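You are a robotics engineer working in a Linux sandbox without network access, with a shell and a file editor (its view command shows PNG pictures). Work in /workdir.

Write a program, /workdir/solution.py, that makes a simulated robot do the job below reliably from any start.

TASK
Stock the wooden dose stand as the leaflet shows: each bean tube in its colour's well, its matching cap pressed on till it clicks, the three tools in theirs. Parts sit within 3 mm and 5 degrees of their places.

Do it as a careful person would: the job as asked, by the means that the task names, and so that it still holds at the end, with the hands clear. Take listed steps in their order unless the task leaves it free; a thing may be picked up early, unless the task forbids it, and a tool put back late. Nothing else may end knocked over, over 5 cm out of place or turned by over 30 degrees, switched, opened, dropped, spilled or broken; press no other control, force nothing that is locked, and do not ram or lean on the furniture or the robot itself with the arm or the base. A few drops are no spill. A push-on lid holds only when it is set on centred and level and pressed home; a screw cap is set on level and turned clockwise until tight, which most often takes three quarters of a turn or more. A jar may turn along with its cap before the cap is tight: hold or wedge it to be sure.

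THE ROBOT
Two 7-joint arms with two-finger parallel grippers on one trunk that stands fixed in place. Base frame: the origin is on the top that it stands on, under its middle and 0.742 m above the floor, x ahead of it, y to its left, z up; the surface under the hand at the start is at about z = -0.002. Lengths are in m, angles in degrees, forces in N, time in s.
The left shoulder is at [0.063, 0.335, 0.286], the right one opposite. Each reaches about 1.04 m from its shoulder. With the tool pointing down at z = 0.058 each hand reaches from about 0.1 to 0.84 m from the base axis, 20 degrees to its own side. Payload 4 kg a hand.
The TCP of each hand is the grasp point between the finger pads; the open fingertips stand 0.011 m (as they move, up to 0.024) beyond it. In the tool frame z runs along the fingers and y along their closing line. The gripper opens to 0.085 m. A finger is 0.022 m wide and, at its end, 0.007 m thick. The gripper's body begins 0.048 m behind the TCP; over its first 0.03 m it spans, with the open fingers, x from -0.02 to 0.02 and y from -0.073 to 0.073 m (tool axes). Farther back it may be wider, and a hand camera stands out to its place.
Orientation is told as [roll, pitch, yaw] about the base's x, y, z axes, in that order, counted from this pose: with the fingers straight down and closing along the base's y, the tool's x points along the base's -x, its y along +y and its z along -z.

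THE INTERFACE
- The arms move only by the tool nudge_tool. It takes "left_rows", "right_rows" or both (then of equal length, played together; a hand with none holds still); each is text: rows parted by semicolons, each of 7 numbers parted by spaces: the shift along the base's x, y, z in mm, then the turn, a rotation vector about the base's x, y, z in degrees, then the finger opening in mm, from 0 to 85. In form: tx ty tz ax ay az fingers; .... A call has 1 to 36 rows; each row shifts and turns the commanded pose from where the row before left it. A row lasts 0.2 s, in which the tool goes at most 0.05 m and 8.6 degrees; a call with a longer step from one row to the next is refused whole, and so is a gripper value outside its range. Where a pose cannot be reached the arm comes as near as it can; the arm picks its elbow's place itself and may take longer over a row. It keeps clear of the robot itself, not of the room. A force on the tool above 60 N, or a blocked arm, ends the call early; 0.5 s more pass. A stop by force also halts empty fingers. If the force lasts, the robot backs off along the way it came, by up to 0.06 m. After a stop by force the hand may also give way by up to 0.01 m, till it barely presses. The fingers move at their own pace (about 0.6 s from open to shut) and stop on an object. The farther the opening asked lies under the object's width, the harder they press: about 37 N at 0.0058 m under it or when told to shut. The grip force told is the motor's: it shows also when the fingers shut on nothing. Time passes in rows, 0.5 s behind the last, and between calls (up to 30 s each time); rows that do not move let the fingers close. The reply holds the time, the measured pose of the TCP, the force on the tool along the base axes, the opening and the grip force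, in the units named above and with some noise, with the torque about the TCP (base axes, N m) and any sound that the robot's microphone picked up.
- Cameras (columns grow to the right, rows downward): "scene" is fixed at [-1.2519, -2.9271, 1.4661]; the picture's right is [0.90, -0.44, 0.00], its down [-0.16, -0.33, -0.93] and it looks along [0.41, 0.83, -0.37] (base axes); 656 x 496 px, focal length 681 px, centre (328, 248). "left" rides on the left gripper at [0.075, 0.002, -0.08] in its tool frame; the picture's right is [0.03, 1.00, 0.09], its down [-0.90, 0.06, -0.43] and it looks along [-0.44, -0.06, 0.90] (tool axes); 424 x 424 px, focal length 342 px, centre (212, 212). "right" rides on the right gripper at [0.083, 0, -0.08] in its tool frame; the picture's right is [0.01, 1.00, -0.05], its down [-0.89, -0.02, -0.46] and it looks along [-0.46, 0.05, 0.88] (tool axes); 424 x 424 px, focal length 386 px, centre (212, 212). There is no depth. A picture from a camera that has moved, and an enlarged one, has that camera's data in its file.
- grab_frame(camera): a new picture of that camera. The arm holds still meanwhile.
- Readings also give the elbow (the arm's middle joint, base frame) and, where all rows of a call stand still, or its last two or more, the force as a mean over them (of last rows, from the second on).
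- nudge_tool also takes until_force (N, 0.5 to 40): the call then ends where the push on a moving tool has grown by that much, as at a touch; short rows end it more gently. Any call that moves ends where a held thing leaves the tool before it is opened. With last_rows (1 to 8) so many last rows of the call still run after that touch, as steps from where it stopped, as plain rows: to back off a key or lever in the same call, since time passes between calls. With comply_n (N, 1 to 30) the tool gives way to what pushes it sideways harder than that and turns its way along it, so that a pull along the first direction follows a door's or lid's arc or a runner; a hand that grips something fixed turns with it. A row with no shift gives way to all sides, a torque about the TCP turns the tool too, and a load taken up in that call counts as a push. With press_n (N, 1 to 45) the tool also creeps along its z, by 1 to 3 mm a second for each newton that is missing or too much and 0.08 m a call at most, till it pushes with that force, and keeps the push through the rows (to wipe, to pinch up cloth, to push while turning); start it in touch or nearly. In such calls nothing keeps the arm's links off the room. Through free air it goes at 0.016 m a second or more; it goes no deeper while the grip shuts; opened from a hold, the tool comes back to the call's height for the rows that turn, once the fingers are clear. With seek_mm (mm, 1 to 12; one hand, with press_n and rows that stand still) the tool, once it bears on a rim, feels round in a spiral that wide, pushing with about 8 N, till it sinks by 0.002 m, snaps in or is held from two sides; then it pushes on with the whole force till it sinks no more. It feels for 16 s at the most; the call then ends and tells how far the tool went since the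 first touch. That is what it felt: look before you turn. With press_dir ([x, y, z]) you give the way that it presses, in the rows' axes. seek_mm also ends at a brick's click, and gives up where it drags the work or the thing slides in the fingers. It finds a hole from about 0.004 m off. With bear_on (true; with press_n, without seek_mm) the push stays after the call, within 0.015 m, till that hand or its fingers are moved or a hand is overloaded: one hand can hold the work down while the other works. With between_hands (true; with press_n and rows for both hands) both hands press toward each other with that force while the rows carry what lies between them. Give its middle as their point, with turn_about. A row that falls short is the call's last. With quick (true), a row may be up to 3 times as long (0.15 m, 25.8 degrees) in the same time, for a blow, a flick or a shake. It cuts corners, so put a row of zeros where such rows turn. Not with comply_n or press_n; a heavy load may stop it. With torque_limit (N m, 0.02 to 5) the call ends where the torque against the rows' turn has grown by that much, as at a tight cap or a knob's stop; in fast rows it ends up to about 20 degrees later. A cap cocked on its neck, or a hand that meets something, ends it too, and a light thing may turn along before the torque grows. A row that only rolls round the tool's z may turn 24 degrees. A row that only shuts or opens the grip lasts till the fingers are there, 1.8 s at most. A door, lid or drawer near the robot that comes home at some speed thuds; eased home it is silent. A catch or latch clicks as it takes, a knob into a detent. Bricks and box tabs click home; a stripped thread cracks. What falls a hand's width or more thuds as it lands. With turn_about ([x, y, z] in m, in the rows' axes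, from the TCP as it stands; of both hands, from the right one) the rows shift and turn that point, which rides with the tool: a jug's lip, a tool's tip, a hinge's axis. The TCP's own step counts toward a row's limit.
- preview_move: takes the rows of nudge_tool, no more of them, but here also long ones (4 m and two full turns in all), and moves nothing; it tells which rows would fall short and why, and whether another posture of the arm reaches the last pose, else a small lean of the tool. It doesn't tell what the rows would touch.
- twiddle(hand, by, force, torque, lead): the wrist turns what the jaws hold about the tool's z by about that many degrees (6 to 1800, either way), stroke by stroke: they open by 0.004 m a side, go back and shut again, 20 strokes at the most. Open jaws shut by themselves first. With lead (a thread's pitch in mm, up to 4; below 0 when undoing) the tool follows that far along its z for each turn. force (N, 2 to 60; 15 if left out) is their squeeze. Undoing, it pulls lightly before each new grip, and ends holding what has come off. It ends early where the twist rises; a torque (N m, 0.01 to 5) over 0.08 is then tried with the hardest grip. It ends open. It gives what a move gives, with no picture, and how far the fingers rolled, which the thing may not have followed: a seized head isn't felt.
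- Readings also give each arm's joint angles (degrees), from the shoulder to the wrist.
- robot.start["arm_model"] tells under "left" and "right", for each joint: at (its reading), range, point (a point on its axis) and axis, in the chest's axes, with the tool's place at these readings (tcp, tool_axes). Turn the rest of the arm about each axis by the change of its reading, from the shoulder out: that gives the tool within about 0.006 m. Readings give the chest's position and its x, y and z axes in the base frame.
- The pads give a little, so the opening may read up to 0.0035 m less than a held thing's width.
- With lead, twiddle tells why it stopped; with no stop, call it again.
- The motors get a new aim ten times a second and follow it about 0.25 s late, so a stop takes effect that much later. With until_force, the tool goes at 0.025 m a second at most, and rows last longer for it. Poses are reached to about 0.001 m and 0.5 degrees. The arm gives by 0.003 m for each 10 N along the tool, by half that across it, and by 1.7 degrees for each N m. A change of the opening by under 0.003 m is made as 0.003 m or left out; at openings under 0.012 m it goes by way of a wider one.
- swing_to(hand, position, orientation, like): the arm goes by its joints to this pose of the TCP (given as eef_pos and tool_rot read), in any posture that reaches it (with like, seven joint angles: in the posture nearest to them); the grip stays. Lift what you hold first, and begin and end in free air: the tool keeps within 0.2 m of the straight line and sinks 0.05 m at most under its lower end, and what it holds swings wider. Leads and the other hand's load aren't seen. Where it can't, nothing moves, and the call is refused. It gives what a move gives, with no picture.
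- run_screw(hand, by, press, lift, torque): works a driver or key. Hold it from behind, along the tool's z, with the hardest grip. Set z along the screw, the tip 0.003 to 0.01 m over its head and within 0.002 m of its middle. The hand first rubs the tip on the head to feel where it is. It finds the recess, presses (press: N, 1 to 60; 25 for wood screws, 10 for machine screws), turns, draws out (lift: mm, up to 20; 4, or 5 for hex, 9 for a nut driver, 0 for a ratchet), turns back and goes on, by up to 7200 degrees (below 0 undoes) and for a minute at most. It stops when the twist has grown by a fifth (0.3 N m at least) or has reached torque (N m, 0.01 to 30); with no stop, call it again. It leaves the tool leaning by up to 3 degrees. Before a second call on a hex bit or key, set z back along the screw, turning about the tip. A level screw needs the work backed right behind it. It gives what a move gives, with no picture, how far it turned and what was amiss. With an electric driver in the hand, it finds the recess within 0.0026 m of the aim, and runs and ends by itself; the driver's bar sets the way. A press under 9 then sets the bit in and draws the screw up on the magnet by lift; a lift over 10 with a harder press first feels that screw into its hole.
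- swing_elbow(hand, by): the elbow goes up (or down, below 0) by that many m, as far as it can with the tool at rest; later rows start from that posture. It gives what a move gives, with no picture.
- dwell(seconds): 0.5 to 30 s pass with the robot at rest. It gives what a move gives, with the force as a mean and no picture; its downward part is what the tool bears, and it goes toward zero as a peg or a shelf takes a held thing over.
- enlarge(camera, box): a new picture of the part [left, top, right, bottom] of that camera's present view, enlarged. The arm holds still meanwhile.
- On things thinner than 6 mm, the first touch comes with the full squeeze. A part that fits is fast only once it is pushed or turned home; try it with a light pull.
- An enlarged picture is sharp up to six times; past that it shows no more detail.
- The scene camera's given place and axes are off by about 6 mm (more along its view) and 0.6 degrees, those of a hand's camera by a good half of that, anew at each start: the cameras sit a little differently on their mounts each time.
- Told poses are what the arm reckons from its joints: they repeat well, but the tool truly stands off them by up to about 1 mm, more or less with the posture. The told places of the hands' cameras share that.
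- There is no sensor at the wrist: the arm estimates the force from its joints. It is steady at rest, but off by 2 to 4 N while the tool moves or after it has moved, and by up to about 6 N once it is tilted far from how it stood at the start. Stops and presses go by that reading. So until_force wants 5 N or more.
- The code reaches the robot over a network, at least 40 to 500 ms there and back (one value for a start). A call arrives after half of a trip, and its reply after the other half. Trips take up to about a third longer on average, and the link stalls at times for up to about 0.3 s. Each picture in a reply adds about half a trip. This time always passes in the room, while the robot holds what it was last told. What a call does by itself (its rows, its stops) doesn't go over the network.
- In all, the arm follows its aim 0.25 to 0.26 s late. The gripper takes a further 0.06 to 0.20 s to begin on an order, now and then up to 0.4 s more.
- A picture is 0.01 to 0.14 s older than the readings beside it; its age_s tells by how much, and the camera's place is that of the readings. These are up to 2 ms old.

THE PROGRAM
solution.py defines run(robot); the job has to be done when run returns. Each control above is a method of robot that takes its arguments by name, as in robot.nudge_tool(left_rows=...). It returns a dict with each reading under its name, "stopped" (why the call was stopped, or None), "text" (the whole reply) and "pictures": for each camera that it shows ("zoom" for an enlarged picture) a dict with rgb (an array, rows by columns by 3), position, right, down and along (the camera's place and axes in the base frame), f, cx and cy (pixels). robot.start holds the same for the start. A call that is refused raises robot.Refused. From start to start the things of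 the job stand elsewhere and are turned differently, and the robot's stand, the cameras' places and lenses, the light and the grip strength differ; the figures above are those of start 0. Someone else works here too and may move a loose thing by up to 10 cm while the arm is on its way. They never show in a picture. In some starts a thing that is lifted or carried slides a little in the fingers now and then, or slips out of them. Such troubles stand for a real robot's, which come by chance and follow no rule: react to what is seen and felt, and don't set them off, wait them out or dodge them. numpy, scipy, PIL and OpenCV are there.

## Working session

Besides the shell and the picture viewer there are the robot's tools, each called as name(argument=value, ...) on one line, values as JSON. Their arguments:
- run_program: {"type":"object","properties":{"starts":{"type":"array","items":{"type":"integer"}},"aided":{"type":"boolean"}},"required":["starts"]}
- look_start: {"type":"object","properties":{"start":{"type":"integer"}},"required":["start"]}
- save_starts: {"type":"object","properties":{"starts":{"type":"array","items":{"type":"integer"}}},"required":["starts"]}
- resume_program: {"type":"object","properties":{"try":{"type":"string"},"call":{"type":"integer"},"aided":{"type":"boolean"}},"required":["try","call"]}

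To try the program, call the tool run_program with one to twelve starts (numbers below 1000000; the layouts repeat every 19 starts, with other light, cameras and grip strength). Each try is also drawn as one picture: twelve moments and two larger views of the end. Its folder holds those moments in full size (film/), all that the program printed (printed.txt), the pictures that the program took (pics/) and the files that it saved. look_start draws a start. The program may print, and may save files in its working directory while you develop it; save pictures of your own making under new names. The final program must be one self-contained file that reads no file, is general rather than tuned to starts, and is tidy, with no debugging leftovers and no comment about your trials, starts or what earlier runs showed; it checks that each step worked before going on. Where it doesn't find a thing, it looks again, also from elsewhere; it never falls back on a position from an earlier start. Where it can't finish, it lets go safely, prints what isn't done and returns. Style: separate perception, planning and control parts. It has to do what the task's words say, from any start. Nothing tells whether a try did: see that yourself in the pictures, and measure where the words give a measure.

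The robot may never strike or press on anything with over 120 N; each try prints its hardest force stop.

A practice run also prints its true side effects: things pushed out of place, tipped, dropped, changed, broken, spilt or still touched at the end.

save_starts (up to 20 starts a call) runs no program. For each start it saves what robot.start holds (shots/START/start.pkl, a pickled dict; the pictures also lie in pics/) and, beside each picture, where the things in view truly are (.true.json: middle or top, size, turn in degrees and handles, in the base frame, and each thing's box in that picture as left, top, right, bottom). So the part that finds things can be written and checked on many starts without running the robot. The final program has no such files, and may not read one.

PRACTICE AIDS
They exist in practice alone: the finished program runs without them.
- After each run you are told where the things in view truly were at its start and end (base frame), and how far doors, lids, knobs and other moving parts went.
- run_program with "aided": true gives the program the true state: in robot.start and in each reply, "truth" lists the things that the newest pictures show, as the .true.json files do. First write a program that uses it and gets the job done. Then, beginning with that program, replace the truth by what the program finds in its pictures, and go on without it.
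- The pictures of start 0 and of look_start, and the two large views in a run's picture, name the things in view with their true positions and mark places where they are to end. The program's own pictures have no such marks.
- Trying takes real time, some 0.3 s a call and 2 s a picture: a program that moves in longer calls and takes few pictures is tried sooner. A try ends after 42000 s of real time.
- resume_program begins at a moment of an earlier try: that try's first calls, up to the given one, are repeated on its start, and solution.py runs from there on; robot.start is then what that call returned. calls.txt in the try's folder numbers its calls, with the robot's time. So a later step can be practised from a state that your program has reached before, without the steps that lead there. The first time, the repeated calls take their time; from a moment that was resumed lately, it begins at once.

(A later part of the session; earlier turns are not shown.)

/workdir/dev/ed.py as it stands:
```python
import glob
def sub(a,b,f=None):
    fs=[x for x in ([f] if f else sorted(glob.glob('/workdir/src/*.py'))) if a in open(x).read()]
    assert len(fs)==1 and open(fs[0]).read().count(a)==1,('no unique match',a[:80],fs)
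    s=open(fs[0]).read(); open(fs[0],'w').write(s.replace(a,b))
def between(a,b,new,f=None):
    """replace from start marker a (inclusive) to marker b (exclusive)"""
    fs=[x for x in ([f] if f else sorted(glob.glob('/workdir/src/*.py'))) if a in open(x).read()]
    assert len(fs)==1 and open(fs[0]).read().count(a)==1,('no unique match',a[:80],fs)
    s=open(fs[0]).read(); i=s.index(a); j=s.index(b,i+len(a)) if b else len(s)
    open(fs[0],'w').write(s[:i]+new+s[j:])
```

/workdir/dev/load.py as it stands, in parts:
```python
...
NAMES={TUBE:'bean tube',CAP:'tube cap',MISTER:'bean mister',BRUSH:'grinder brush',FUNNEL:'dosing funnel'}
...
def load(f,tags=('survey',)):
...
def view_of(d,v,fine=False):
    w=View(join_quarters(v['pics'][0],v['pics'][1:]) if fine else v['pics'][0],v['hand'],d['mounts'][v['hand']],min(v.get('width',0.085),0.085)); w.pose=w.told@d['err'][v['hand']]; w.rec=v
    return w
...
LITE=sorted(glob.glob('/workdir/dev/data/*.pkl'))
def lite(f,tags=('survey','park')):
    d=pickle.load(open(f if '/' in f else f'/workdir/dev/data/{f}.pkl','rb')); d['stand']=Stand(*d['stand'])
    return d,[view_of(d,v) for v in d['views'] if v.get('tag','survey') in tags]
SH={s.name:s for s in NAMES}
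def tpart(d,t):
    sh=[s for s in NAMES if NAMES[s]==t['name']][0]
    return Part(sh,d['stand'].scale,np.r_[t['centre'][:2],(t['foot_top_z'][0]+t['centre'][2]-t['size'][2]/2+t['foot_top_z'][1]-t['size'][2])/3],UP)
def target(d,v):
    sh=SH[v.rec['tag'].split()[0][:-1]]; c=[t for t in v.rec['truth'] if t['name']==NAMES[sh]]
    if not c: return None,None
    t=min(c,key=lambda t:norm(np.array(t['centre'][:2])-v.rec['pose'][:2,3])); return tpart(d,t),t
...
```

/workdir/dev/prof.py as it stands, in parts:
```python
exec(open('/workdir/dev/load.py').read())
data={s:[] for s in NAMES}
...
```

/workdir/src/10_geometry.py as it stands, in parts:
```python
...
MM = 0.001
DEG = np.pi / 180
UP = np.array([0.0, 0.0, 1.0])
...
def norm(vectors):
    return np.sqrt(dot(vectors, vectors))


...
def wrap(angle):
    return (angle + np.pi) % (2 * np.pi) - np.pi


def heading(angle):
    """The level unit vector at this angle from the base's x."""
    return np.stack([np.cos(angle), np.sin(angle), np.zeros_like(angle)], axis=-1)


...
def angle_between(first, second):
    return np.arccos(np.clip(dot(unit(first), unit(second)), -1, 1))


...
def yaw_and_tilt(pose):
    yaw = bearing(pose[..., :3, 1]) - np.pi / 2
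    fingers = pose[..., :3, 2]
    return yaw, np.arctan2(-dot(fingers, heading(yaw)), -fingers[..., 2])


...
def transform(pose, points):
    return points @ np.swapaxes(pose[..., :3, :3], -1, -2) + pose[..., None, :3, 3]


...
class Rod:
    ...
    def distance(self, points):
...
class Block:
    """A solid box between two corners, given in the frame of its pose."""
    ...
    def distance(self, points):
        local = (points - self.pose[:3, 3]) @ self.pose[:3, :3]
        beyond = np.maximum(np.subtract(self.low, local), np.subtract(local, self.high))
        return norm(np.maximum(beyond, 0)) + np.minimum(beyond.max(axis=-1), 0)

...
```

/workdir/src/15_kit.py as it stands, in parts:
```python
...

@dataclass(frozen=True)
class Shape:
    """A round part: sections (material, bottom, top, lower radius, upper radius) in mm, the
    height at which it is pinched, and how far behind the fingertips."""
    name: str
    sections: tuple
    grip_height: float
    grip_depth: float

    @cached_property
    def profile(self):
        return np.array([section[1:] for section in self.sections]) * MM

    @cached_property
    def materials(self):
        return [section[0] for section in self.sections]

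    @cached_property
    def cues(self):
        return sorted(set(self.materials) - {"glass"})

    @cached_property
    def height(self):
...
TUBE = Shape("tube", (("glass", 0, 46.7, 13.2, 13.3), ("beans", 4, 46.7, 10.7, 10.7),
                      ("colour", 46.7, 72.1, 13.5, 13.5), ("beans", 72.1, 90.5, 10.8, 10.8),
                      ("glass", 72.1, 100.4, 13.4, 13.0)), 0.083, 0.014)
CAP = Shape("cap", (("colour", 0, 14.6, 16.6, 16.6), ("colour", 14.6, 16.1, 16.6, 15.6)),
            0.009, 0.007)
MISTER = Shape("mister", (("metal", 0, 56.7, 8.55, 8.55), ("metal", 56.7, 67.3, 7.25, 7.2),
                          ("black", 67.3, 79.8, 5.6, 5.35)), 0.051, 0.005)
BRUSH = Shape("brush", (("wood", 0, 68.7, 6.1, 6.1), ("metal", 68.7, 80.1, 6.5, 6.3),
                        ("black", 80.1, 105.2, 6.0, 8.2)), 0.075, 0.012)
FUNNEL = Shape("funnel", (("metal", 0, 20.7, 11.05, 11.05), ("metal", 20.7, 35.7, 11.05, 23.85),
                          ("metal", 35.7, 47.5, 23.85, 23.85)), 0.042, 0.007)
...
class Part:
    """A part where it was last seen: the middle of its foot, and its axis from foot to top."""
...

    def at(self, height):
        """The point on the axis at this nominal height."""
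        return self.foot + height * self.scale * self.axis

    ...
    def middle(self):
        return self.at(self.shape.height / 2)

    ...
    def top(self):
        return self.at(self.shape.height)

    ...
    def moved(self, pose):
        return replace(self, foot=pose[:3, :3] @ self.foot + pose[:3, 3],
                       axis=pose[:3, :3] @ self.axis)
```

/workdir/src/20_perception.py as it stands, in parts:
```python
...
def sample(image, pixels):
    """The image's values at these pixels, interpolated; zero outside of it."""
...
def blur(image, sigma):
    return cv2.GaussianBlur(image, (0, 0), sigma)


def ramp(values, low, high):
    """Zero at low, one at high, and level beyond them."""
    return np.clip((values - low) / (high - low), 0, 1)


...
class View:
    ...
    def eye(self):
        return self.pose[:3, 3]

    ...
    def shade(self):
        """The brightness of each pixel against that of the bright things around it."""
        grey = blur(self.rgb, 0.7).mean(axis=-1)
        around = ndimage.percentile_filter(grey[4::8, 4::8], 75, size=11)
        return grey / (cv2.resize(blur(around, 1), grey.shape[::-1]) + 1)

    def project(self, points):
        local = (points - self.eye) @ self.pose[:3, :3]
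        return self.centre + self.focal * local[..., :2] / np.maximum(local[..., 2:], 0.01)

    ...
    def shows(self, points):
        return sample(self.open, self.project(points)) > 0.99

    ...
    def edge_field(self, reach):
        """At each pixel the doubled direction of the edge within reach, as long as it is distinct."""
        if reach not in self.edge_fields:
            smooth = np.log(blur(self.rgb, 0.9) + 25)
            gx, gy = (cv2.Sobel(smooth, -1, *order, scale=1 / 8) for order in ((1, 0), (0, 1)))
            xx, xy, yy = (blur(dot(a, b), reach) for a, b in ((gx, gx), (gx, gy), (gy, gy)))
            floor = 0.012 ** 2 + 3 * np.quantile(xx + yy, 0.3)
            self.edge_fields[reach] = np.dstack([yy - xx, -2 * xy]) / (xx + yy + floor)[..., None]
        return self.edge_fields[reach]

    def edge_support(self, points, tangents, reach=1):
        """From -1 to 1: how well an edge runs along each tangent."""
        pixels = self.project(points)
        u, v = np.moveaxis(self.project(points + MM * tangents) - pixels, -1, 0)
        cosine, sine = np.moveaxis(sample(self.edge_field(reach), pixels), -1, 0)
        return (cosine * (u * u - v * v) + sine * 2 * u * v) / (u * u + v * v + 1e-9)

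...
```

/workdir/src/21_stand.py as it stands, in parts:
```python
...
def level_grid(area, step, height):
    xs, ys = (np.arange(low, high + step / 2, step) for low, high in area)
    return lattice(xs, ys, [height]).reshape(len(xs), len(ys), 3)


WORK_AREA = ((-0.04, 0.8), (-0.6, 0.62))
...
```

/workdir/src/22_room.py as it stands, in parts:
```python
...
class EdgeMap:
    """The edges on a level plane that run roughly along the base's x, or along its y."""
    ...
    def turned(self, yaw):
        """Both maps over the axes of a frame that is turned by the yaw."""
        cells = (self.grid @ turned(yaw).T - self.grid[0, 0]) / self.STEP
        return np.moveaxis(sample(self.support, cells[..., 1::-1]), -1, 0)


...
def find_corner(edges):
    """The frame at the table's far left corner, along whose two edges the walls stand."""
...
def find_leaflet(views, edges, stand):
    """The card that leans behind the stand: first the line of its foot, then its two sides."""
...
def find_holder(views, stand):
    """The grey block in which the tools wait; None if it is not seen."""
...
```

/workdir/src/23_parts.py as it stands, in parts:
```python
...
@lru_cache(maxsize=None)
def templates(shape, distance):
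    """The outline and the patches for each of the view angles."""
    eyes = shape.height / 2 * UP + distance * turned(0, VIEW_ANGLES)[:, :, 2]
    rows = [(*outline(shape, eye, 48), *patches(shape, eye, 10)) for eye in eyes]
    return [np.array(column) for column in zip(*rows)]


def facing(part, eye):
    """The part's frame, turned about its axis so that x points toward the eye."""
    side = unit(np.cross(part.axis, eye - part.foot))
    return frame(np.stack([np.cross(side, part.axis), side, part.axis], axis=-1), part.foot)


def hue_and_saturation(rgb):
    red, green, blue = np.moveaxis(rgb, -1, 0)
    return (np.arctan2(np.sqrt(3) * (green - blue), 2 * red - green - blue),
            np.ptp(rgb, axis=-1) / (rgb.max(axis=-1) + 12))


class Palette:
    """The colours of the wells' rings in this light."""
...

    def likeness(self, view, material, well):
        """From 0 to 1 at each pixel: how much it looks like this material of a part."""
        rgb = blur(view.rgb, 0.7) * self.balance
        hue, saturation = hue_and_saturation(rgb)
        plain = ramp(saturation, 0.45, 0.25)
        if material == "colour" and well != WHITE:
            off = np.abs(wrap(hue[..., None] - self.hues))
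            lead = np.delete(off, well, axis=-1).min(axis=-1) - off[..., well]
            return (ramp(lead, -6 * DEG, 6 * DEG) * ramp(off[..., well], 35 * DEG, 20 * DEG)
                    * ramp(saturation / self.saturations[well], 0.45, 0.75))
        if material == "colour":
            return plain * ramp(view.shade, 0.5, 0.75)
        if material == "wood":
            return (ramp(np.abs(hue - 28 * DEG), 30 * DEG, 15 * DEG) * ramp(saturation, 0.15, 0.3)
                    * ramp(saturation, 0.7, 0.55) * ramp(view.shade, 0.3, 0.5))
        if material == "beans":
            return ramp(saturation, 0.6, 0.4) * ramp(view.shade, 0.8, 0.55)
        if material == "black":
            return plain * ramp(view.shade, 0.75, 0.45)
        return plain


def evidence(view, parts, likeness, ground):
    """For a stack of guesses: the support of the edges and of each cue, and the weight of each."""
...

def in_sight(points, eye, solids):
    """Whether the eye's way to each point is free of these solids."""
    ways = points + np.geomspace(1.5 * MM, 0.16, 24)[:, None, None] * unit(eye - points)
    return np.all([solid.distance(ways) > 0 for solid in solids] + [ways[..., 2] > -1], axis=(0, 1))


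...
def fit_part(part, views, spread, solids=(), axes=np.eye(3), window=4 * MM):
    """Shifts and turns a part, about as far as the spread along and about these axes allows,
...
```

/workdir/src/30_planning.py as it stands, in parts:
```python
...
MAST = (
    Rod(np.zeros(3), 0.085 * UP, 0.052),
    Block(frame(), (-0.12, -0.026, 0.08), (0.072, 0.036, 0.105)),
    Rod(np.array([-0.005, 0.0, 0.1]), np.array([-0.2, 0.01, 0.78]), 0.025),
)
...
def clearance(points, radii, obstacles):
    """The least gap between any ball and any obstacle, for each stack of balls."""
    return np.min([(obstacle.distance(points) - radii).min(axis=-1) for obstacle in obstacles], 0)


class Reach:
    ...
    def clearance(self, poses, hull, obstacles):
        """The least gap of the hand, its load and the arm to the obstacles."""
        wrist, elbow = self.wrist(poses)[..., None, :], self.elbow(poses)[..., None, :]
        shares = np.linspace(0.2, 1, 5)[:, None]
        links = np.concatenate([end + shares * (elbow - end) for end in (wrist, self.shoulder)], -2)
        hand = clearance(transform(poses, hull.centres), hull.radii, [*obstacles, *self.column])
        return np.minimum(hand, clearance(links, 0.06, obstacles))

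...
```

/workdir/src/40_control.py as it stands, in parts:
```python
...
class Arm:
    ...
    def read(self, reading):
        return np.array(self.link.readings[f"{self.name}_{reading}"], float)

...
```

View /workdir/dev/s.png

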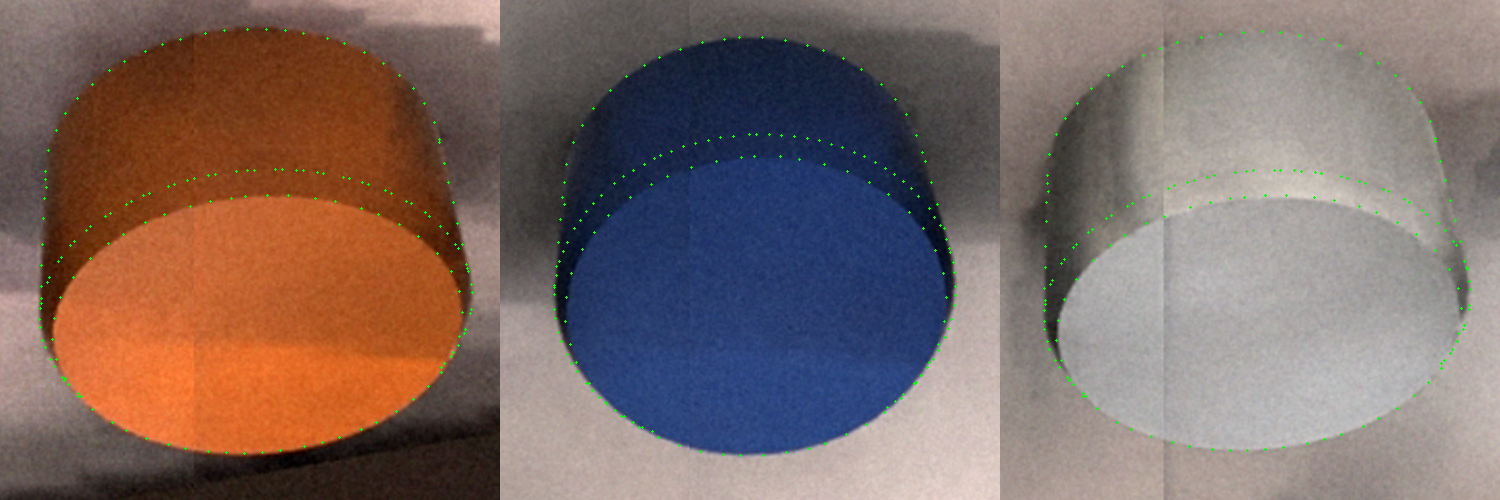

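```bash
cd /workdir && python3 - <<'E'
exec(open('/workdir/dev/ed.py').read())
between('CAP = Shape(','MISTER =','''CAP = Shape("cap", (("colour", 0, 16.1, 16.7, 15.8),), 0.009, 0.007)
''')
E
cat >> dev/load.py <<'E'
def true_parts(d,V,pal,T=None):
    parts={}
    for sh in NAMES:
        P=[tpart(d,t) for t in (T or d['truth']) if t['name']==NAMES[sh]]
        P=[p for i,p in enumerate(P) if all(norm(p.foot-q.foot)>0.005 for q in P[:i])]
        if sh in (TUBE,CAP):
            G=Part(sh,P[0].scale,np.array([p.foot for p in P]),np.tile(UP,(len(P),1))); C=[]
            for w in range(7):
                s,n=np.sum([evidence(v,G,[pal.likeness(v,m,w) for m in sh.cues],G.foot[:,2]) for v in V],0); C.append(-(s/(n+1e-6))[-1]*(0.3 if w==6 else 1))
            for w,i in zip(*linear_sum_assignment(np.array(C))): P[i].well=w; parts[sh,w]=P[i]
        elif P: w={MISTER:7,BRUSH:8,FUNNEL:9}[sh]; P[0].well=w; parts[sh,w]=P[0]
    return parts
E
cat > /tmp/a.py <<'E'
exec(open('/workdir/dev/load.py').read())
R={};TP={}
for f in LITE:
    d,V=lite(f); pal=Palette(V,d['stand']); P=true_parts(d,V,pal); TP[f]={(k[0].name,int(k[1])):p.foot for k,p in P.items()}
    for (sh,w),p in P.items():
        G=replace(p,foot=p.foot[None],axis=UP[None]); g=p.foot[2:]+(0.017 if p.foot[2]>d['stand'].table_height+0.004 else 0)
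        s,n=np.sum([evidence(v,G,[pal.likeness(v,m,w) for m in sh.cues],g) for v in V if v.shows(p.middle)],0)
        R.setdefault((sh.name,int(w)),[]).append(np.r_[s/n,n[0]])
pickle.dump(TP,open('/workdir/dev/true.pkl','wb'))
for k,r in R.items(): r=np.array(r); print(k,SH[k[0]].cues,'min',r.min(0).round(2),'med',np.median(r,0).round(2))
E
time python3 /tmp/a.py
```

```text
Traceback (most recent call last):
  File "/tmp/a.py", line 8, in <module>
    R.setdefault((sh.name,int(w)),[]).append(np.r_[s/n,n[0]])
                                             ~~~~~^^^^^^^^^^
ValueError: all the input arrays must have same number of dimensions, but the array at index 0 has 2 dimension(s) and the array at index 1 has 1 dimension(s)

real	0m17.004s
user	0m16.366s
sys	0m0.620s
```

```bash
cd /workdir && sed -i 's|np.r_\[s/n,n\[0\]\]|np.r_[(s/n)[:,0],n[0]]|' /tmp/a.py && time python3 /tmp/a.py
```

```text
('tube', 0) ['beans', 'colour'] min [0.49 0.84 0.4  2.  ] med [0.65 0.99 0.58 4.33]
('tube', 1) ['beans', 'colour'] min [0.63 0.77 0.42 3.  ] med [0.67 0.98 0.71 6.6 ]
('tube', 2) ['beans', 'colour'] min [0.59 0.9  0.52 2.77] med [0.7  0.99 0.79 5.69]
('tube', 3) ['beans', 'colour'] min [0.53 0.84 0.21 3.56] med [0.67 0.98 0.41 4.83]
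('tube', 4) ['beans', 'colour'] min [0.55 0.83 0.19 2.58] med [0.63 0.93 0.29 4.65]
('tube', 5) ['beans', 'colour'] min [0.5  0.89 0.18 2.  ] med [0.62 0.98 0.4  5.02]
('tube', 6) ['beans', 'colour'] min [0.49 0.88 0.34 2.77] med [0.65 0.97 0.73 4.79]
('cap', 0) ['colour'] min [0.87 0.95 3.73] med [0.9  0.97 7.  ]
('cap', 1) ['colour'] min [0.78 0.88 4.  ] med [0.86 0.98 9.  ]
('cap', 2) ['colour'] min [0.81 0.91 4.67] med [0.87 0.98 7.  ]
('cap', 3) ['colour'] min [0.82 0.79 3.  ] med [0.87 0.95 7.69]
('cap', 4) ['colour'] min [0.88 0.93 3.  ] med [0.9  0.97 6.56]
('cap', 5) ['colour'] min [0.74 0.77 4.56] med [0.89 0.96 6.81]
('cap', 6) ['colour'] min [0.43 0.82 3.  ] med [0.76 0.94 6.  ]
('mister', 7) ['black', 'metal'] min [0.44 0.93 1.   4.12] med [0.55 0.97 1.   4.88]
('brush', 8) ['black', 'metal', 'wood'] min [0.54 0.9  1.   0.46 2.48] med [0.65 0.97 1.   0.7  4.21]
('funnel', 9) ['metal'] min [0.55 1.   3.6 ] med [0.72 1.   4.71]
real	4m35.639s
user	4m33.299s
sys	0m2.437s
```

```bash
cd /workdir && python3 - <<'E'
exec(open('/workdir/dev/ed.py').read())
sub('("colour", 46.7, 72.1','("label", 46.7, 72.1')
sub('(("colour", 0, 16.1','(("plastic", 0, 16.1')
sub('''        return sorted(set(self.materials) - {"glass"})
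''','''        return [material for material in CUE_LEVELS if material in self.materials]
''')
sub('''@dataclass(frozen=True)
class Shape''','''# The materials that parts are known by, the most telling first, and how much of each shows clearly.
CUE_LEVELS = {"label": 0.35, "plastic": 0.85, "black": 0.9, "beans": 0.85, "wood": 0.5, "metal": 0.95}


@dataclass(frozen=True)
class Shape''')
between('    def likeness(self','def in_sight','''    def likeness(self, view, pixels, material, well):
        """From 0 to 1: how much each pixel looks like this material of the part for a well."""
        hue, saturation = hue_and_saturation(sample(view.smooth, pixels) * self.balance)
        shade, plain = sample(view.shade, pixels), ramp(saturation, 0.45, 0.25)
        if material == "metal":
            return plain
        if material == "black":
            return plain * ramp(shade, 0.75, 0.45)
        if material == "beans":
            return ramp(saturation, 0.6, 0.4) * ramp(shade, 0.8, 0.55)
        if material == "wood":
            return (ramp(np.abs(hue - 28 * DEG), 30 * DEG, 15 * DEG) * ramp(saturation, 0.15, 0.3)
                    * ramp(saturation, 0.7, 0.55) * ramp(shade, 0.3, 0.5))
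        if well == WHITE:
            return plain * ramp(shade, 0.5, 0.75)
        off = np.abs(wrap(hue[..., None] - self.hues))
        lead = np.delete(off, well, axis=-1).min(axis=-1) - off[..., well]
        return (ramp(lead, -6 * DEG, 6 * DEG) * ramp(off[..., well], 35 * DEG, 20 * DEG)
                * ramp(saturation / self.saturations[well], 0.4, 0.7))


def evidence(view, guesses, palette, solids):
    """For a stack of guesses: the support of the edges and of each cue, and the weight of each."""
    toward = view.eye - guesses.middle
    near = np.median(norm(toward)) < 0.28
    index = np.abs(angle_between(guesses.axis, toward)[:, None] - VIEW_ANGLES).argmin(axis=1)
    edges, tangents, spots, shares = (column[index] for column in templates(guesses.shape, near))
    poses = facing(guesses, view.eye)
    points = [transform(poses, local * guesses.scale) for local in (edges, *spots.swapaxes(0, 1))]
    values = [view.edge_support(points[0], tangents @ poses[:, :3, :3].swapaxes(1, 2), 1 + near)]
    values += [palette.likeness(view, view.project(spot), cue, guesses.well)
               for spot, cue in zip(points[1:], guesses.shape.cues)]
    weights = [view.shows(group) & (clearance(group[..., None, :], 0, solids) > -MM)
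               for group in points]
    shares = np.column_stack([np.ones(len(index)), shares]).T
    return (shares * [(value * weight).mean(axis=1) for value, weight in zip(values, weights)],
            shares * [weight.mean(axis=1) for weight in weights])


def score_guesses(views, guesses, palette, supports, screens):
    """From 0 to 1: how well the views bear out each of a stack of guesses. Parts may be sunk
    into the supports and hidden behind the screens."""
    totals = np.zeros((2, 1 + len(guesses.shape.cues), len(guesses.foot)))
    for view in views:
        shown = np.flatnonzero(view.shows(guesses.middle))
        shown = shown[in_sight(guesses.middle[shown], view.eye, screens, 8)]
        for first in range(0, len(shown), 3000):
            batch = shown[first:first + 3000]
            totals[:, :, batch] += evidence(view, guesses[batch], palette, supports)
    edges, *cues = totals[0] / (totals[1] + 0.1 * np.sqrt(len(views)))
    return edges * np.prod([ramp(level / CUE_LEVELS[cue], 0.2, 0.9)
                            for level, cue in zip(cues, guesses.shape.cues)], axis=0)


def hinted(views, part, palette, points):
    """From 0 to 1: how many of the views show an edge and the part's first cue near each point."""
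    total, count = np.zeros((2, len(points)))
    for view in views:
        pixels = np.moveaxis(np.mgrid[:view.rgb.shape[0]:2, :view.rgb.shape[1]:2][::-1], 0, -1)
        cue = palette.likeness(view, pixels, part.shape.cues[0], part.well)
        size = 1 + 2 * int(0.6 * part.radius * view.focal / max(view.eye[2] - 0.06, 0.1) + 1)
        hint = (ndimage.maximum_filter(cue, size)
                * ndimage.maximum_filter(norm(view.edge_field(1)[::2, ::2]), size))
        shown = view.shows(points)
        total += shown * sample(hint, view.project(points) / 2)
        count += shown
    return total / (count + 0.1)


def resting_poses(part, lying):
    """The axes that a part may have on a level top, and the height of its foot over that top."""
    shape = part.shape
    if not lying:
        return np.array([UP, -UP]), np.array([0, shape.height * part.scale])
    lean = max(np.arctan2(shape.profile[:, 3] - shape.profile[0, 2], shape.profile[:, 1]).max(), 0)
    axes = heading(np.arange(0, 360, 12) * DEG) * np.cos(lean) + np.sin(lean) * UP
    return axes, np.full(len(axes), shape.profile[0, 2] * part.scale * np.cos(lean))


''')
sub('''def templates(shape, distance):
    """The outline and the patches for each of the view angles."""
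    eyes = shape.height / 2 * UP + distance * turned(0, VIEW_ANGLES)[:, :, 2]
''','''def templates(shape, near):
    """The outline and the patches for each of the view angles."""
    eyes = shape.height / 2 * UP + (0.17 if near else 0.5) * turned(0, VIEW_ANGLES)[:, :, 2]
''')
sub('''def in_sight(points, eye, solids):''','''def in_sight(points, eye, solids, steps=24):''')
sub('''np.geomspace(1.5 * MM, 0.16, 24)''','''(1.5 * MM + 0.3 * np.linspace(0, 1, steps) ** 2)''')
sub('''        grey = blur(self.rgb, 0.7).mean(axis=-1)
''','''        grey = self.smooth.mean(axis=-1)
''')
sub('''    @cached_property
    def shade(self):''','''    @cached_property
    def smooth(self):
        return blur(self.rgb, 0.8)

    @cached_property
    def shade(self):''')
sub('''            smooth = np.log(blur(self.rgb, 0.9) + 25)
            gx, gy = (cv2.Sobel(smooth,''','''            tones = np.log(self.smooth + 25)
            gx, gy = (cv2.Sobel(tones,''')
sub('''    def at(self, height):''','''    def __getitem__(self, index):
        return replace(self, foot=self.foot[index], axis=self.axis[index])

    def at(self, height):''')
sub('''    @cached_property
    def height(self):''','''    @cached_property
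    def cue_height(self):
        return self.profile[self.materials.index(self.cues[0]), :2].mean()

    @cached_property
    def height(self):''')
E
cat > dev/room.py <<'E'
exec(open('/workdir/dev/load.py').read())
out={}
for f in LITE:
    d,V=lite(f); far=[v for v in V if v.eye[2]>0.4]; s=d['stand']; e=EdgeMap(far,s.table_height); l=find_leaflet(far,e,s); h=find_holder(far,s)
    out[f]=(find_corner(e),(l.pose,l.low,l.high),(h.pose,h.low,h.high))
pickle.dump(out,open('/workdir/dev/room.pkl','wb'))
E
python3 dev/room.py
cat > dev/srch.py <<'E'
exec(open('/workdir/dev/load.py').read())
TP=pickle.load(open('/workdir/dev/true.pkl','rb')); RM=pickle.load(open('/workdir/dev/room.pkl','rb'))
for f in LITE[int(sys.argv[1])::int(sys.argv[2])]:
    d,V=lite(f); s=d['stand']; pal=Palette(V,s); lf,ho=Block(*RM[f][1]),Block(*RM[f][2]); out=[]; found=[]; t0=time.time()
    for sh,w in [(x,i) for i in range(7) for x in (TUBE,CAP)]+[(BRUSH,8),(MISTER,7),(FUNNEL,9)]:
        p=Part(sh,s.scale,np.zeros(3),UP,w); feet=level_grid(WORK_AREA,2.5*MM,s.table_height).reshape(-1,3)
        feet[ho.distance(feet+MM*UP)<0,2]+=0.006
        feet=feet[clearance(feet[:,None]+0.008*UP,0,[s.block,lf,*MAST,*[q.rod for q in found]])>p.radius*0.7]
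        feet=feet[hinted(V,p,pal,feet+sh.cue_height*s.scale*UP)>0.45]
        G=replace(p,foot=feet,axis=np.tile(UP,(len(feet),1))); sc=score_guesses(V,G,pal,[ho],[lf,*MAST])
        if not len(sc): out.append(f'{sh.name}{w} none'); continue
        found.append(G[sc.argmax()]); t=TP[f].get((sh.name,w),found[-1].foot); near=norm(feet-t)<0.012
        fs=np.where(near,0,sc); out.append('%s%d %.2f/%.2f%s'%(sh.name[0],w,sc[near].max(initial=0),fs.max(),'@%.2f,%.2f'%tuple(feet[fs.argmax(),:2]) if fs.max()>0.6*sc[near].max(initial=0) else '')+(' n%d'%len(feet) if len(feet)>4000 else ''))
    print(f[-10:-4],'%.0fs'%(time.time()-t0),' '.join(out),flush=True)
E
(python3 dev/srch.py 0 4 > /tmp/o1 2>&1 & python3 dev/srch.py 1 4 > /tmp/o2 2>&1; wait; cat /tmp/o1 /tmp/o2)
```

```text
/009_0 70s t0 0.56/0.18 n5785 c0 0.82/0.21 n9221 t1 0.59/0.14 n9823 c1 0.80/0.48@0.39,-0.53 n13799 t2 0.66/0.10 c2 0.82/0.17 n5645 t3 0.54/0.09 c3 0.83/0.22 t4 0.59/0.03 c4 0.84/0.21 t5 0.54/0.04 c5 0.82/0.24 n4246 t6 0.59/0.18 n115858 c6 0.73/0.32 n127712 b8 0.63/0.01 n49097 m7 0.48/0.17 n52944 f9 0.76/0.32 n131085
009_16 66s t0 0.66/0.03 c0 0.85/0.19 n7321 t1 0.63/0.14 n11350 c1 0.82/0.27 n15505 t2 0.54/0.08 c2 0.80/0.29 n6211 t3 0.40/0.05 c3 0.81/0.18 t4 0.58/0.01 c4 0.82/0.28 t5 0.42/0.12 c5 0.86/0.20 n4494 t6 0.49/0.19 n112522 c6 0.68/0.39 n126446 b8 0.55/0.00 n55082 m7 0.52/0.16 n61666 f9 0.61/0.34 n127053
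/013_0 54s t0 0.54/0.22 n5788 c0 0.78/0.17 n9381 t1 0.61/0.11 n9076 c1 0.81/0.21 n13834 t2 0.66/0.13 c2 0.81/0.17 n5264 t3 0.59/0.06 c3 0.82/0.16 t4 0.58/0.03 c4 0.84/0.18 t5 0.54/0.06 c5 0.83/0.20 t6 0.61/0.19 n111433 c6 0.71/0.28 n123594 b8 0.57/0.01 n52995 m7 0.51/0.18 n55388 f9 0.68/0.29 n126510
014_32 53s t0 0.58/0.19 n4359 c0 0.87/0.18 n7467 t1 0.66/0.24 n12392 c1 0.79/0.49@0.36,-0.54 n19630 t2 0.55/0.05 c2 0.78/0.20 n4963 t3 0.47/0.16 c3 0.76/0.22 t4 0.44/0.04 c4 0.83/0.19 t5 0.60/0.27 c5 0.82/0.48 n6459 t6 0.46/0.23 n110500 c6 0.66/0.32 n127261 b8 0.40/0.02 n49943 m7 0.50/0.17 n53140 f9 0.51/0.34@0.53,-0.13 n128011
009_11 60s t0 0.56/0.10 n4985 c0 0.79/0.26 n8375 t1 0.63/0.17 n13076 c1 0.76/0.49@0.36,-0.54 n19554 t2 0.62/0.10 n4181 c2 0.84/0.28 n6016 t3 0.64/0.15 c3 0.86/0.23 t4 0.48/0.08 c4 0.85/0.18 t5 0.55/0.14 c5 0.86/0.27 n5540 t6 0.69/0.24 n108258 c6 0.67/0.29 n124626 b8 0.51/0.02 n56172 m7 0.54/0.21 n59141 f9 0.74/0.32 n125996
/009_4 63s t0 0.62/0.03 n4810 c0 0.88/0.25 n8775 t1 0.63/0.21 n17197 c1 0.85/0.53@0.42,-0.49 n22618 t2 0.70/0.04 n5177 c2 0.86/0.23 n7517 t3 0.65/0.16 c3 0.85/0.18 t4 0.57/0.05 c4 0.87/0.19 t5 0.58/0.12 c5 0.79/0.21 n4809 t6 0.52/0.16 n118045 c6 0.65/0.33 n129430 b8 0.55/0.01 n53258 m7 0.45/0.23 n56929 f9 0.72/0.32 n132424
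014_20 61s t0 0.60/0.11 c0 0.89/0.13 n7795 t1 0.61/0.20 n14906 c1 0.84/0.43 n22551 t2 0.57/0.21 n4934 c2 0.83/0.20 n7643 t3 0.59/0.13 c3 0.84/0.27 t4 0.55/0.02 c4 0.88/0.20 t5 0.58/0.22 c5 0.83/0.21 n4819 t6 0.58/0.22 n111208 c6 0.76/0.36 n125311 b8 0.52/0.03 n43338 m7 0.45/0.18 n47065 f9 0.71/0.38 n128758
014_33 50s t0 0.51/0.01 c0 0.85/0.20 n4934 t1 0.67/0.10 n9952 c1 0.79/0.58@0.45,-0.50 n13556 t2 0.64/0.15 c2 0.83/0.23 n5328 t3 0.60/0.04 c3 0.76/0.19 t4 0.37/0.01 c4 0.81/0.22 t5 0.66/0.07 c5 0.79/0.24 t6 0.58/0.30 n91028 c6 0.79/0.30 n106498 b8 0.35/0.04 n42126 m7 0.57/0.24 n43890 f9 0.64/0.35 n109698
```

```bash
cd /workdir && python3 - <<'E'
exec(open('/workdir/dev/ed.py').read())
sub("size = 1 + 2 * int(0.6 * part.radius * view.focal / max(view.eye[2] - 0.06, 0.1) + 1)","size = 1 + 2 * int(part.radius / 2 * view.focal / max(view.eye[2] - 0.04, 0.1))")
E
cat > dev/close.py <<'E'
exec(open('/workdir/dev/load.py').read())
RM=pickle.load(open('/workdir/dev/room.pkl','rb')); rng=np.random.default_rng(0)
R={}; H={}
ST=np.array([4*MM,4*MM,.3*MM,2e-3,2e-3,2e-3])
for f in LITE[8:]:
    d,V=lite(f); s=d['stand']; pal=Palette(V,s); ho=Block(*RM[f][2]); held=None
    for r in d['views']:
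        st=r['tag'].split()[-1]
        if st not in('hover','down','after','over'): continue
        v=view_of(d,r); p,t=target(d,v)
        if p is None or norm(p.foot[:2]-r['pose'][:2,3])>0.03: continue
        p.well=int(r['tag'].split()[0][-1]); key=p.shape.name+('W' if p.well==6 else '')
        others=[tpart(d,o).rod for o in r['truth'] if o['name'] in NAMES.values() and o is not t and o['tilt']<3 and norm(np.array(o['centre'][:2])-p.foot[:2])>0.01]
        sol=others+[s.block,ho]; sc=lambda q:score_guesses([v],q[None],pal,[s.block,ho],[])[0]
        if st=='over':
            if held is None: continue
            g=held.moved(r['pose']); q=fit_part(g,[v],np.array([3*MM,.5*MM,3*MM,.7*DEG,4*DEG,1e-3]),others,r['pose'][:3,:3])
            Y=turned(yaw_and_tilt(r['pose'])[0])
            H.setdefault(key,[]).append(np.r_[(q.middle-p.middle)@Y/MM,(q.foot-g.foot)@Y/MM,(q.axis@Y)[:2]/DEG,t['tilt'],sc(q)]); 
            if t['tilt']>1 or norm(g.middle-p.middle)>0.002 or norm(q.foot-g.foot)>0.0015: print(f[-10:],r['tag'],'true slide',((p.middle-g.middle)@Y/MM).round(1),H[key][-1].round(1))
            held=None; continue
        if t['tilt']>0: continue
        q=fit_part(replace(p,foot=p.foot+2.5*MM*heading(rng.uniform(0,7))),[v],ST,sol)
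        w=fit_part(replace(p,foot=p.foot+rng.uniform(8,30)*MM*heading(rng.uniform(0,7))),[v],ST,sol)
        R.setdefault((key,st),[]).append([sc(q),norm(q.foot-p.foot)/MM,sc(w)*(norm(w.foot-p.foot)>0.003)])
        if st=='down': held=q.moved(np.linalg.inv(r['pose']))
for k,r in sorted(R.items()): r=np.array(r); print(k,len(r),'score',np.percentile(r[:,0],[0,10,50]).round(2),'err',np.percentile(r[:,1],[50,100]).round(1),'false',np.percentile(r[:,2],[50,90,100]).round(2))
for k,r in H.items(): r=np.array(r); print(k,len(r),'med',np.median(r,0).round(2),'\n    mad',(1.48*np.median(abs(r-np.median(r,0)),0)).round(2),'minscore',r[:,-1].min().round(2))
E
time python3 dev/close.py
```

```text
/013_0.pkl funnel9 over true slide [-0.4 -0.5  0.6] [ 2.1  0.8 -2.3  1.7  0.4 -1.7 -0.2 -0.3  0.   0.6]
014_20.pkl tube0 over true slide [ 0.  -0.9  0.5] [ 1.1 -0.4 -1.3  1.2 -1.6 -0.9 -0.2  0.2  1.   0.1]
014_20.pkl tube2 over true slide [ 0.  -1.3  0.2] [ 0.2  0.3 -1.2  0.1 -1.2 -1.   0.1  0.2  1.   0.3]
014_20.pkl tube4 over true slide [-0.2 -0.3 -0.2] [ 1.5 -0.3 -0.4  1.4 -1.  -0.6  0.   0.3  0.   0.1]
014_20.pkl cap1 over true slide [ 1.   2.4 -0.3] [-0.9 -1.  -0.4 -0.1  1.3 -0.7  1.3 -0.   0.   0.6]
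014_20.pkl funnel9 over true slide [ 0.6 -0.   0.2] [ 0.7  0.  -3.   1.3 -0.1 -2.9  0.5 -0.1  1.   0.6]
014_20.pkl brush8 over true slide [ 0.9 -0.6  0.3] [ 0.4  0.2 -2.1  1.1 -0.6 -1.7  0.1  0.1  0.   0.3]
014_20.pkl mister7 over true slide [ 1.3 -1.1  0.1] [ 1.5  0.5 -2.6  2.  -0.  -2.5  1.1 -0.7  1.   0.5]
014_21.pkl tube0 over true slide [ 0.4 -0.2 -0.2] [ 0.4  0.2 -1.5  0.8 -0.1 -1.7  0.1  0.1  0.   0.2]
014_21.pkl tube1 over true slide [ 1.3  0.2 -0.5] [-0.1 -0.4 -1.7  1.1 -0.3 -2.2  0.2  0.2  0.   0.3]
014_21.pkl tube3 over true slide [ 0.  -0.1  0.1] [ 1.4 -0.3 -1.3  1.4 -0.5 -1.2  0.1  0.1  0.   0. ]
014_21.pkl cap0 over true slide [-0.5  0.9  0.3] [-0.7 -0.5  2.2 -0.1  0.4  2.5 -7.7 -0.1  0.   0.7]
014_21.pkl cap4 over true slide [-0.1 -1.   4.6] [ 1.8  0.6 -1.9  2.  -0.4  2.7 -1.4 -0.   2.   0.6]
014_21.pkl tube6 over true slide [ 0.3  0.3 -0.3] [ 0.8 -0.5 -0.8  1.2 -0.3 -1.1 -0.   0.2  0.   0.2]
014_21.pkl brush8 over true slide [ 1.1 -0.7 -0.2] [ 0.8 -0.2 -2.   1.9 -0.6 -2.2  0.  -0.3  0.   0.3]
014_28.pkl tube3 over true slide [-1.7  1.8 -0.1] [ 1.8 -1.2 -0.3  0.   0.6 -0.3  0.2  0.1  0.   0. ]
014_28.pkl funnel9 over true slide [-4.3  0.9 -3.1] [ 4.5 -0.1  2.3 -1.6  0.9 -0.8  4.  -0.3  6.   0.4]
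014_28.pkl brush8 over true slide [-0.2  0.4 -0.2] [ 0.5  0.3 -1.4  0.4  0.8 -1.5 -0.3 -0.2  0.   0.4]
014_28.pkl mister7 over true slide [-0.9  0.1  0. ] [ 1.3 -0.2 -1.6 -0.2  0.2 -1.5  0.7 -0.2  0.   0.5]
014_32.pkl tube1 over true slide [-0.1 -0.   0.5] [-0.4  0.3  0.9 -0.5  0.4  1.4  0.1  0.3  0.   0.3]
014_32.pkl cap0 over true slide [ 0.  -0.  -0.1] [ 0.6  0.7 -1.8  0.5  0.6 -1.9  0.9  0.1  0.   0.6]
014_32.pkl cap1 over true slide [ 0.2 -1.   1.7] [-0.   0.3 -0.4  0.4 -0.7  1.3 -1.7  0.2  2.   0.6]
014_32.pkl funnel9 over true slide [-0.7 -0.3 -0.2] [ 2.1  0.3 -2.   1.2 -0.1 -2.2  0.5  0.2  0.   0.6]
014_33.pkl tube0 over true slide [0.  0.7 0.1] [ 0.6 -0.7 -1.7  0.7 -0.2 -1.6 -0.1  0.1  0.   0.2]
014_33.pkl tube3 over true slide [-0.4  0.8 -3.3] [-0.3 -0.2  2.9 -1.   1.  -0.4  0.3 -0.6  1.   0.1]
014_33.pkl tube4 over true slide [-0.8  1.  -0. ] [ 1.2 -0.8 -1.6  0.4  0.1 -1.6 -0.  -0.1  0.   0.1]
014_33.pkl cap5 over true slide [-1.2  0.4  3.8] [ 0.8 -0.8 -0.4 -0.2 -0.4  3.4 -1.6 -0.1  3.   0.6]
014_33.pkl funnel9 over true slide [ 0.7  0.3 -0.5] [ 0.2 -0.  -2.   0.9  0.2 -2.6  0.1  0.1  0.   0.7]
014_34.pkl tube2 over true slide [-0.3 -0.1  0.1] [ 0.9  0.6 -1.5  0.4  0.4 -1.4  0.1  0.3  0.   0.4]
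014_34.pkl cap0 over true slide [ 0.2 -0.6 -0.3] [-1.7 -0.3  2.9 -0.4 -0.9  2.7 -7.5 -0.1  0.   0.7]
014_34.pkl tube5 over true slide [ 0.6  0.5 -0.2] [ 0.6  0.  -1.3  1.2  0.2 -1.5 -0.6  0.5  1.   0.2]
014_34.pkl funnel9 over true slide [0.2 0.4 0.2] [ 1.8 -0.2 -3.4  2.1  0.2 -3.2 -0.1 -0.1  0.   0.7]
014_34.pkl mister7 over true slide [-0.9  0.4  0.3] [ 1.7 -0.5 -2.5  0.2 -0.5 -2.2  0.7  0.4  1.   0.6]
('brush', 'after') 6 score [0.29 0.31 0.39] err [0.6 1.1] false [0.01 0.02 0.03]
('brush', 'down') 6 score [0.   0.   0.17] err [0.4 1. ] false [0. 0. 0.]
('brush', 'hover') 6 score [0.   0.   0.22] err [0.4 1.1] false [0. 0. 0.]
('cap', 'after') 39 score [0.11 0.55 0.65] err [0.5 1.2] false [0.   0.18 0.33]
('cap', 'down') 41 score [0.7  0.73 0.79] err [0.6 1.7] false [0.   0.12 0.29]
('cap', 'hover') 41 score [0.79 0.8  0.83] err [0.5 1.5] false [0.   0.23 0.34]
('capW', 'after') 4 score [0.6  0.61 0.65] err [0.6 1.2] false [0.05 0.12 0.13]
('capW', 'down') 6 score [0.44 0.46 0.56] err [1. 2.] false [0.08 0.17 0.2 ]
('capW', 'hover') 6 score [0.6  0.61 0.65] err [0.5 2.2] false [0.02 0.07 0.11]
('funnel', 'after') 5 score [0.71 0.75 0.82] err [0.6 3.5] false [-0.01  0.2   0.33]
('funnel', 'down') 6 score [0.6  0.62 0.65] err [0.7 1. ] false [-0.02  0.13  0.21]
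('funnel', 'hover') 6 score [0.57 0.61 0.7 ] err [0.7 1.5] false [-0.02  0.02  0.04]
('mister', 'after') 6 score [0.27 0.27 0.37] err [0.8 1. ] false [0.   0.02 0.03]
('mister', 'down') 7 score [0.5  0.52 0.58] err [1.  1.2] false [0.   0.03 0.07]
('mister', 'hover') 7 score [0.49 0.52 0.56] err [0.4 1.1] false [0.   0.03 0.08]
('tube', 'after') 39 score [0.02 0.11 0.32] err [0.4 3.8] false [0.   0.04 0.4 ]
('tube', 'down') 40 score [0.14 0.29 0.5 ] err [0.5 1.4] false [0.   0.06 0.22]
('tube', 'hover') 40 score [0.23 0.52 0.6 ] err [0.5 1.1] false [0.   0.   0.28]
('tubeW', 'after') 6 score [0.2  0.22 0.42] err [0.4 1.4] false [-0.    0.01  0.01]
('tubeW', 'down') 6 score [0.   0.07 0.34] err [0.6 0.9] false [0.   0.04 0.05]
('tubeW', 'hover') 6 score [0.23 0.28 0.53] err [0.6 1. ] false [0.12 0.17 0.17]
tube 39 med [ 0.55  0.03 -0.52  0.43 -0.05 -0.65  0.05  0.12  0.    0.16] 
    mad [0.7  0.46 1.   0.47 0.44 0.66 0.33 0.22 0.   0.14] minscore 0.0
cap 39 med [-0.01 -0.08 -0.38 -0.1   0.11 -0.18  1.07 -0.05  0.    0.6 ] 
    mad [0.65 0.42 0.55 0.52 0.7  0.67 0.4  0.15 0.   0.07] minscore 0.49
tubeW 6 med [ 0.76 -0.18 -0.63  0.58 -0.32 -0.68 -0.09  0.26  0.    0.25] 
    mad [0.26 0.33 0.2  0.5  0.25 0.27 0.18 0.1  0.   0.16] minscore 0.1
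funnel 6 med [ 1.93 -0.01 -2.16  1.24  0.24 -2.37  0.26 -0.09  0.    0.63] 
    mad [1.   0.23 0.77 0.58 0.39 0.9  0.44 0.31 0.   0.06] minscore 0.36
brush 6 med [ 0.15  0.17 -1.33  0.42 -0.13 -1.28 -0.37 -0.22  0.    0.33] 
    mad [0.5  0.35 0.66 0.07 0.65 1.   0.2  0.17 0.   0.03] minscore 0.28
mister 6 med [ 1.26 -0.33 -1.31  0.    0.11 -1.32  0.67 -0.4   1.    0.51] 
    mad [0.46 0.23 1.71 0.59 0.17 1.45 0.37 0.38 0.   0.05] minscore 0.44
capW 4 med [-0.26 -0.55  0.08 -0.03  0.05 -0.09  1.05 -0.06  0.    0.62] 
    mad [0.43 0.34 0.21 0.32 0.3  0.42 0.71 0.05 0.   0.06] minscore 0.46
real	0m33.560s
user	0m33.224s
sys	0m0.599s
```

```bash
cd /workdir && python3 - <<'E'
exec(open('/workdir/dev/ed.py').read())
sub("""        around = ndimage.percentile_filter(grey[4::8, 4::8], 75, size=11)
""","""        size = 0.15 * self.focal / max(self.eye[2] - 0.05, 0.15)
        around = ndimage.percentile_filter(grey[6::12, 6::12], 80, size=int(size / 12))
""")
E
cat > /tmp/a.py <<'E'
exec(open('/workdir/dev/load.py').read())
RM=pickle.load(open('/workdir/dev/room.pkl','rb')); R={}
class Raw(Palette):
    def likeness(self,view,pixels,material,well):
        hue,sat=hue_and_saturation(sample(view.smooth,pixels)*self.balance); ok=sample(view.open,pixels)>0.99
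        if ok.any() and (material not in('label','plastic') or well==6): R.setdefault((material,self.name,self.tag),[]).append([np.median(hue[ok])/DEG,np.median(sat[ok]),np.median(sample(view.shade,pixels)[ok])])
        return hue
for f in LITE[8:]:
    d,V=lite(f); s=d['stand']; pal=Raw(V,s); ho=Block(*RM[f][2])
    for r in d['views']:
        st=r['tag'].split()[-1]
        if st not in('hover','down','after','over'): continue
        v=view_of(d,r); p,t=target(d,v)
        if p is None or norm(p.foot[:2]-r['pose'][:2,3])>0.03 or t['tilt']>1: continue
        p.well=int(r['tag'].split()[0][-1]); pal.name=p.shape.name; pal.tag='table' if st in('hover','down') else 'stand'
        evidence(v,p[None],pal,[s.block,ho])
for k,r in sorted(R.items()): r=np.percentile(r,[0,10,50,90,100],axis=0).T; print(k,'hue',r[0].round() if k[0]=='wood' else '','sat',r[1].round(2),'shade',r[2].round(2))
E
python3 /tmp/a.py
```

```text
('beans', 'tube', 'stand') hue  sat [0.05 0.07 0.14 0.22 0.28] shade [0.14 0.23 0.38 0.5  0.56]
('beans', 'tube', 'table') hue  sat [0.02 0.06 0.11 0.16 0.25] shade [0.14 0.22 0.32 0.48 0.7 ]
('black', 'brush', 'stand') hue  sat [0.02 0.03 0.07 0.09 0.09] shade [0.05 0.08 0.21 0.27 0.29]
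('black', 'brush', 'table') hue  sat [0.03 0.03 0.05 0.08 0.09] shade [0.03 0.04 0.12 0.22 0.22]
('black', 'mister', 'stand') hue  sat [0.02 0.03 0.05 0.07 0.1 ] shade [0.06 0.07 0.21 0.36 0.37]
('black', 'mister', 'table') hue  sat [0.04 0.04 0.06 0.1  0.1 ] shade [0.13 0.15 0.32 0.43 0.45]
('label', 'tube', 'stand') hue  sat [0.04 0.05 0.09 0.17 0.17] shade [0.5  0.54 0.83 1.15 1.36]
('label', 'tube', 'table') hue  sat [0.02 0.02 0.03 0.08 0.09] shade [0.52 0.58 0.64 0.8  0.9 ]
('metal', 'brush', 'stand') hue  sat [0.05 0.06 0.13 0.23 0.3 ] shade [0.25 0.26 0.35 0.51 0.59]
('metal', 'brush', 'table') hue  sat [0.02 0.03 0.04 0.05 0.05] shade [0.52 0.54 0.58 0.62 0.67]
('metal', 'funnel', 'stand') hue  sat [0.03 0.03 0.04 0.06 0.06] shade [0.33 0.35 0.41 0.49 0.51]
('metal', 'funnel', 'table') hue  sat [0.03 0.03 0.05 0.06 0.08] shade [0.43 0.48 0.55 0.62 0.75]
('metal', 'mister', 'stand') hue  sat [0.14 0.21 0.25 0.28 0.3 ] shade [0.23 0.26 0.34 0.44 0.56]
('metal', 'mister', 'table') hue  sat [0.02 0.02 0.05 0.07 0.07] shade [0.49 0.56 0.66 0.68 0.7 ]
('plastic', 'cap', 'stand') hue  sat [0.01 0.01 0.02 0.04 0.05] shade [0.6  0.61 0.78 1.14 1.16]
('plastic', 'cap', 'table') hue  sat [0.04 0.04 0.05 0.11 0.14] shade [0.55 0.73 0.85 1.07 1.12]
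('wood', 'brush', 'stand') hue [27. 29. 32. 35. 37.] sat [0.31 0.33 0.37 0.43 0.44] shade [0.3  0.31 0.44 0.62 0.8 ]
('wood', 'brush', 'table') hue [31. 32. 35. 38. 42.] sat [0.13 0.18 0.26 0.3  0.33] shade [0.31 0.31 0.38 0.43 0.44]
```

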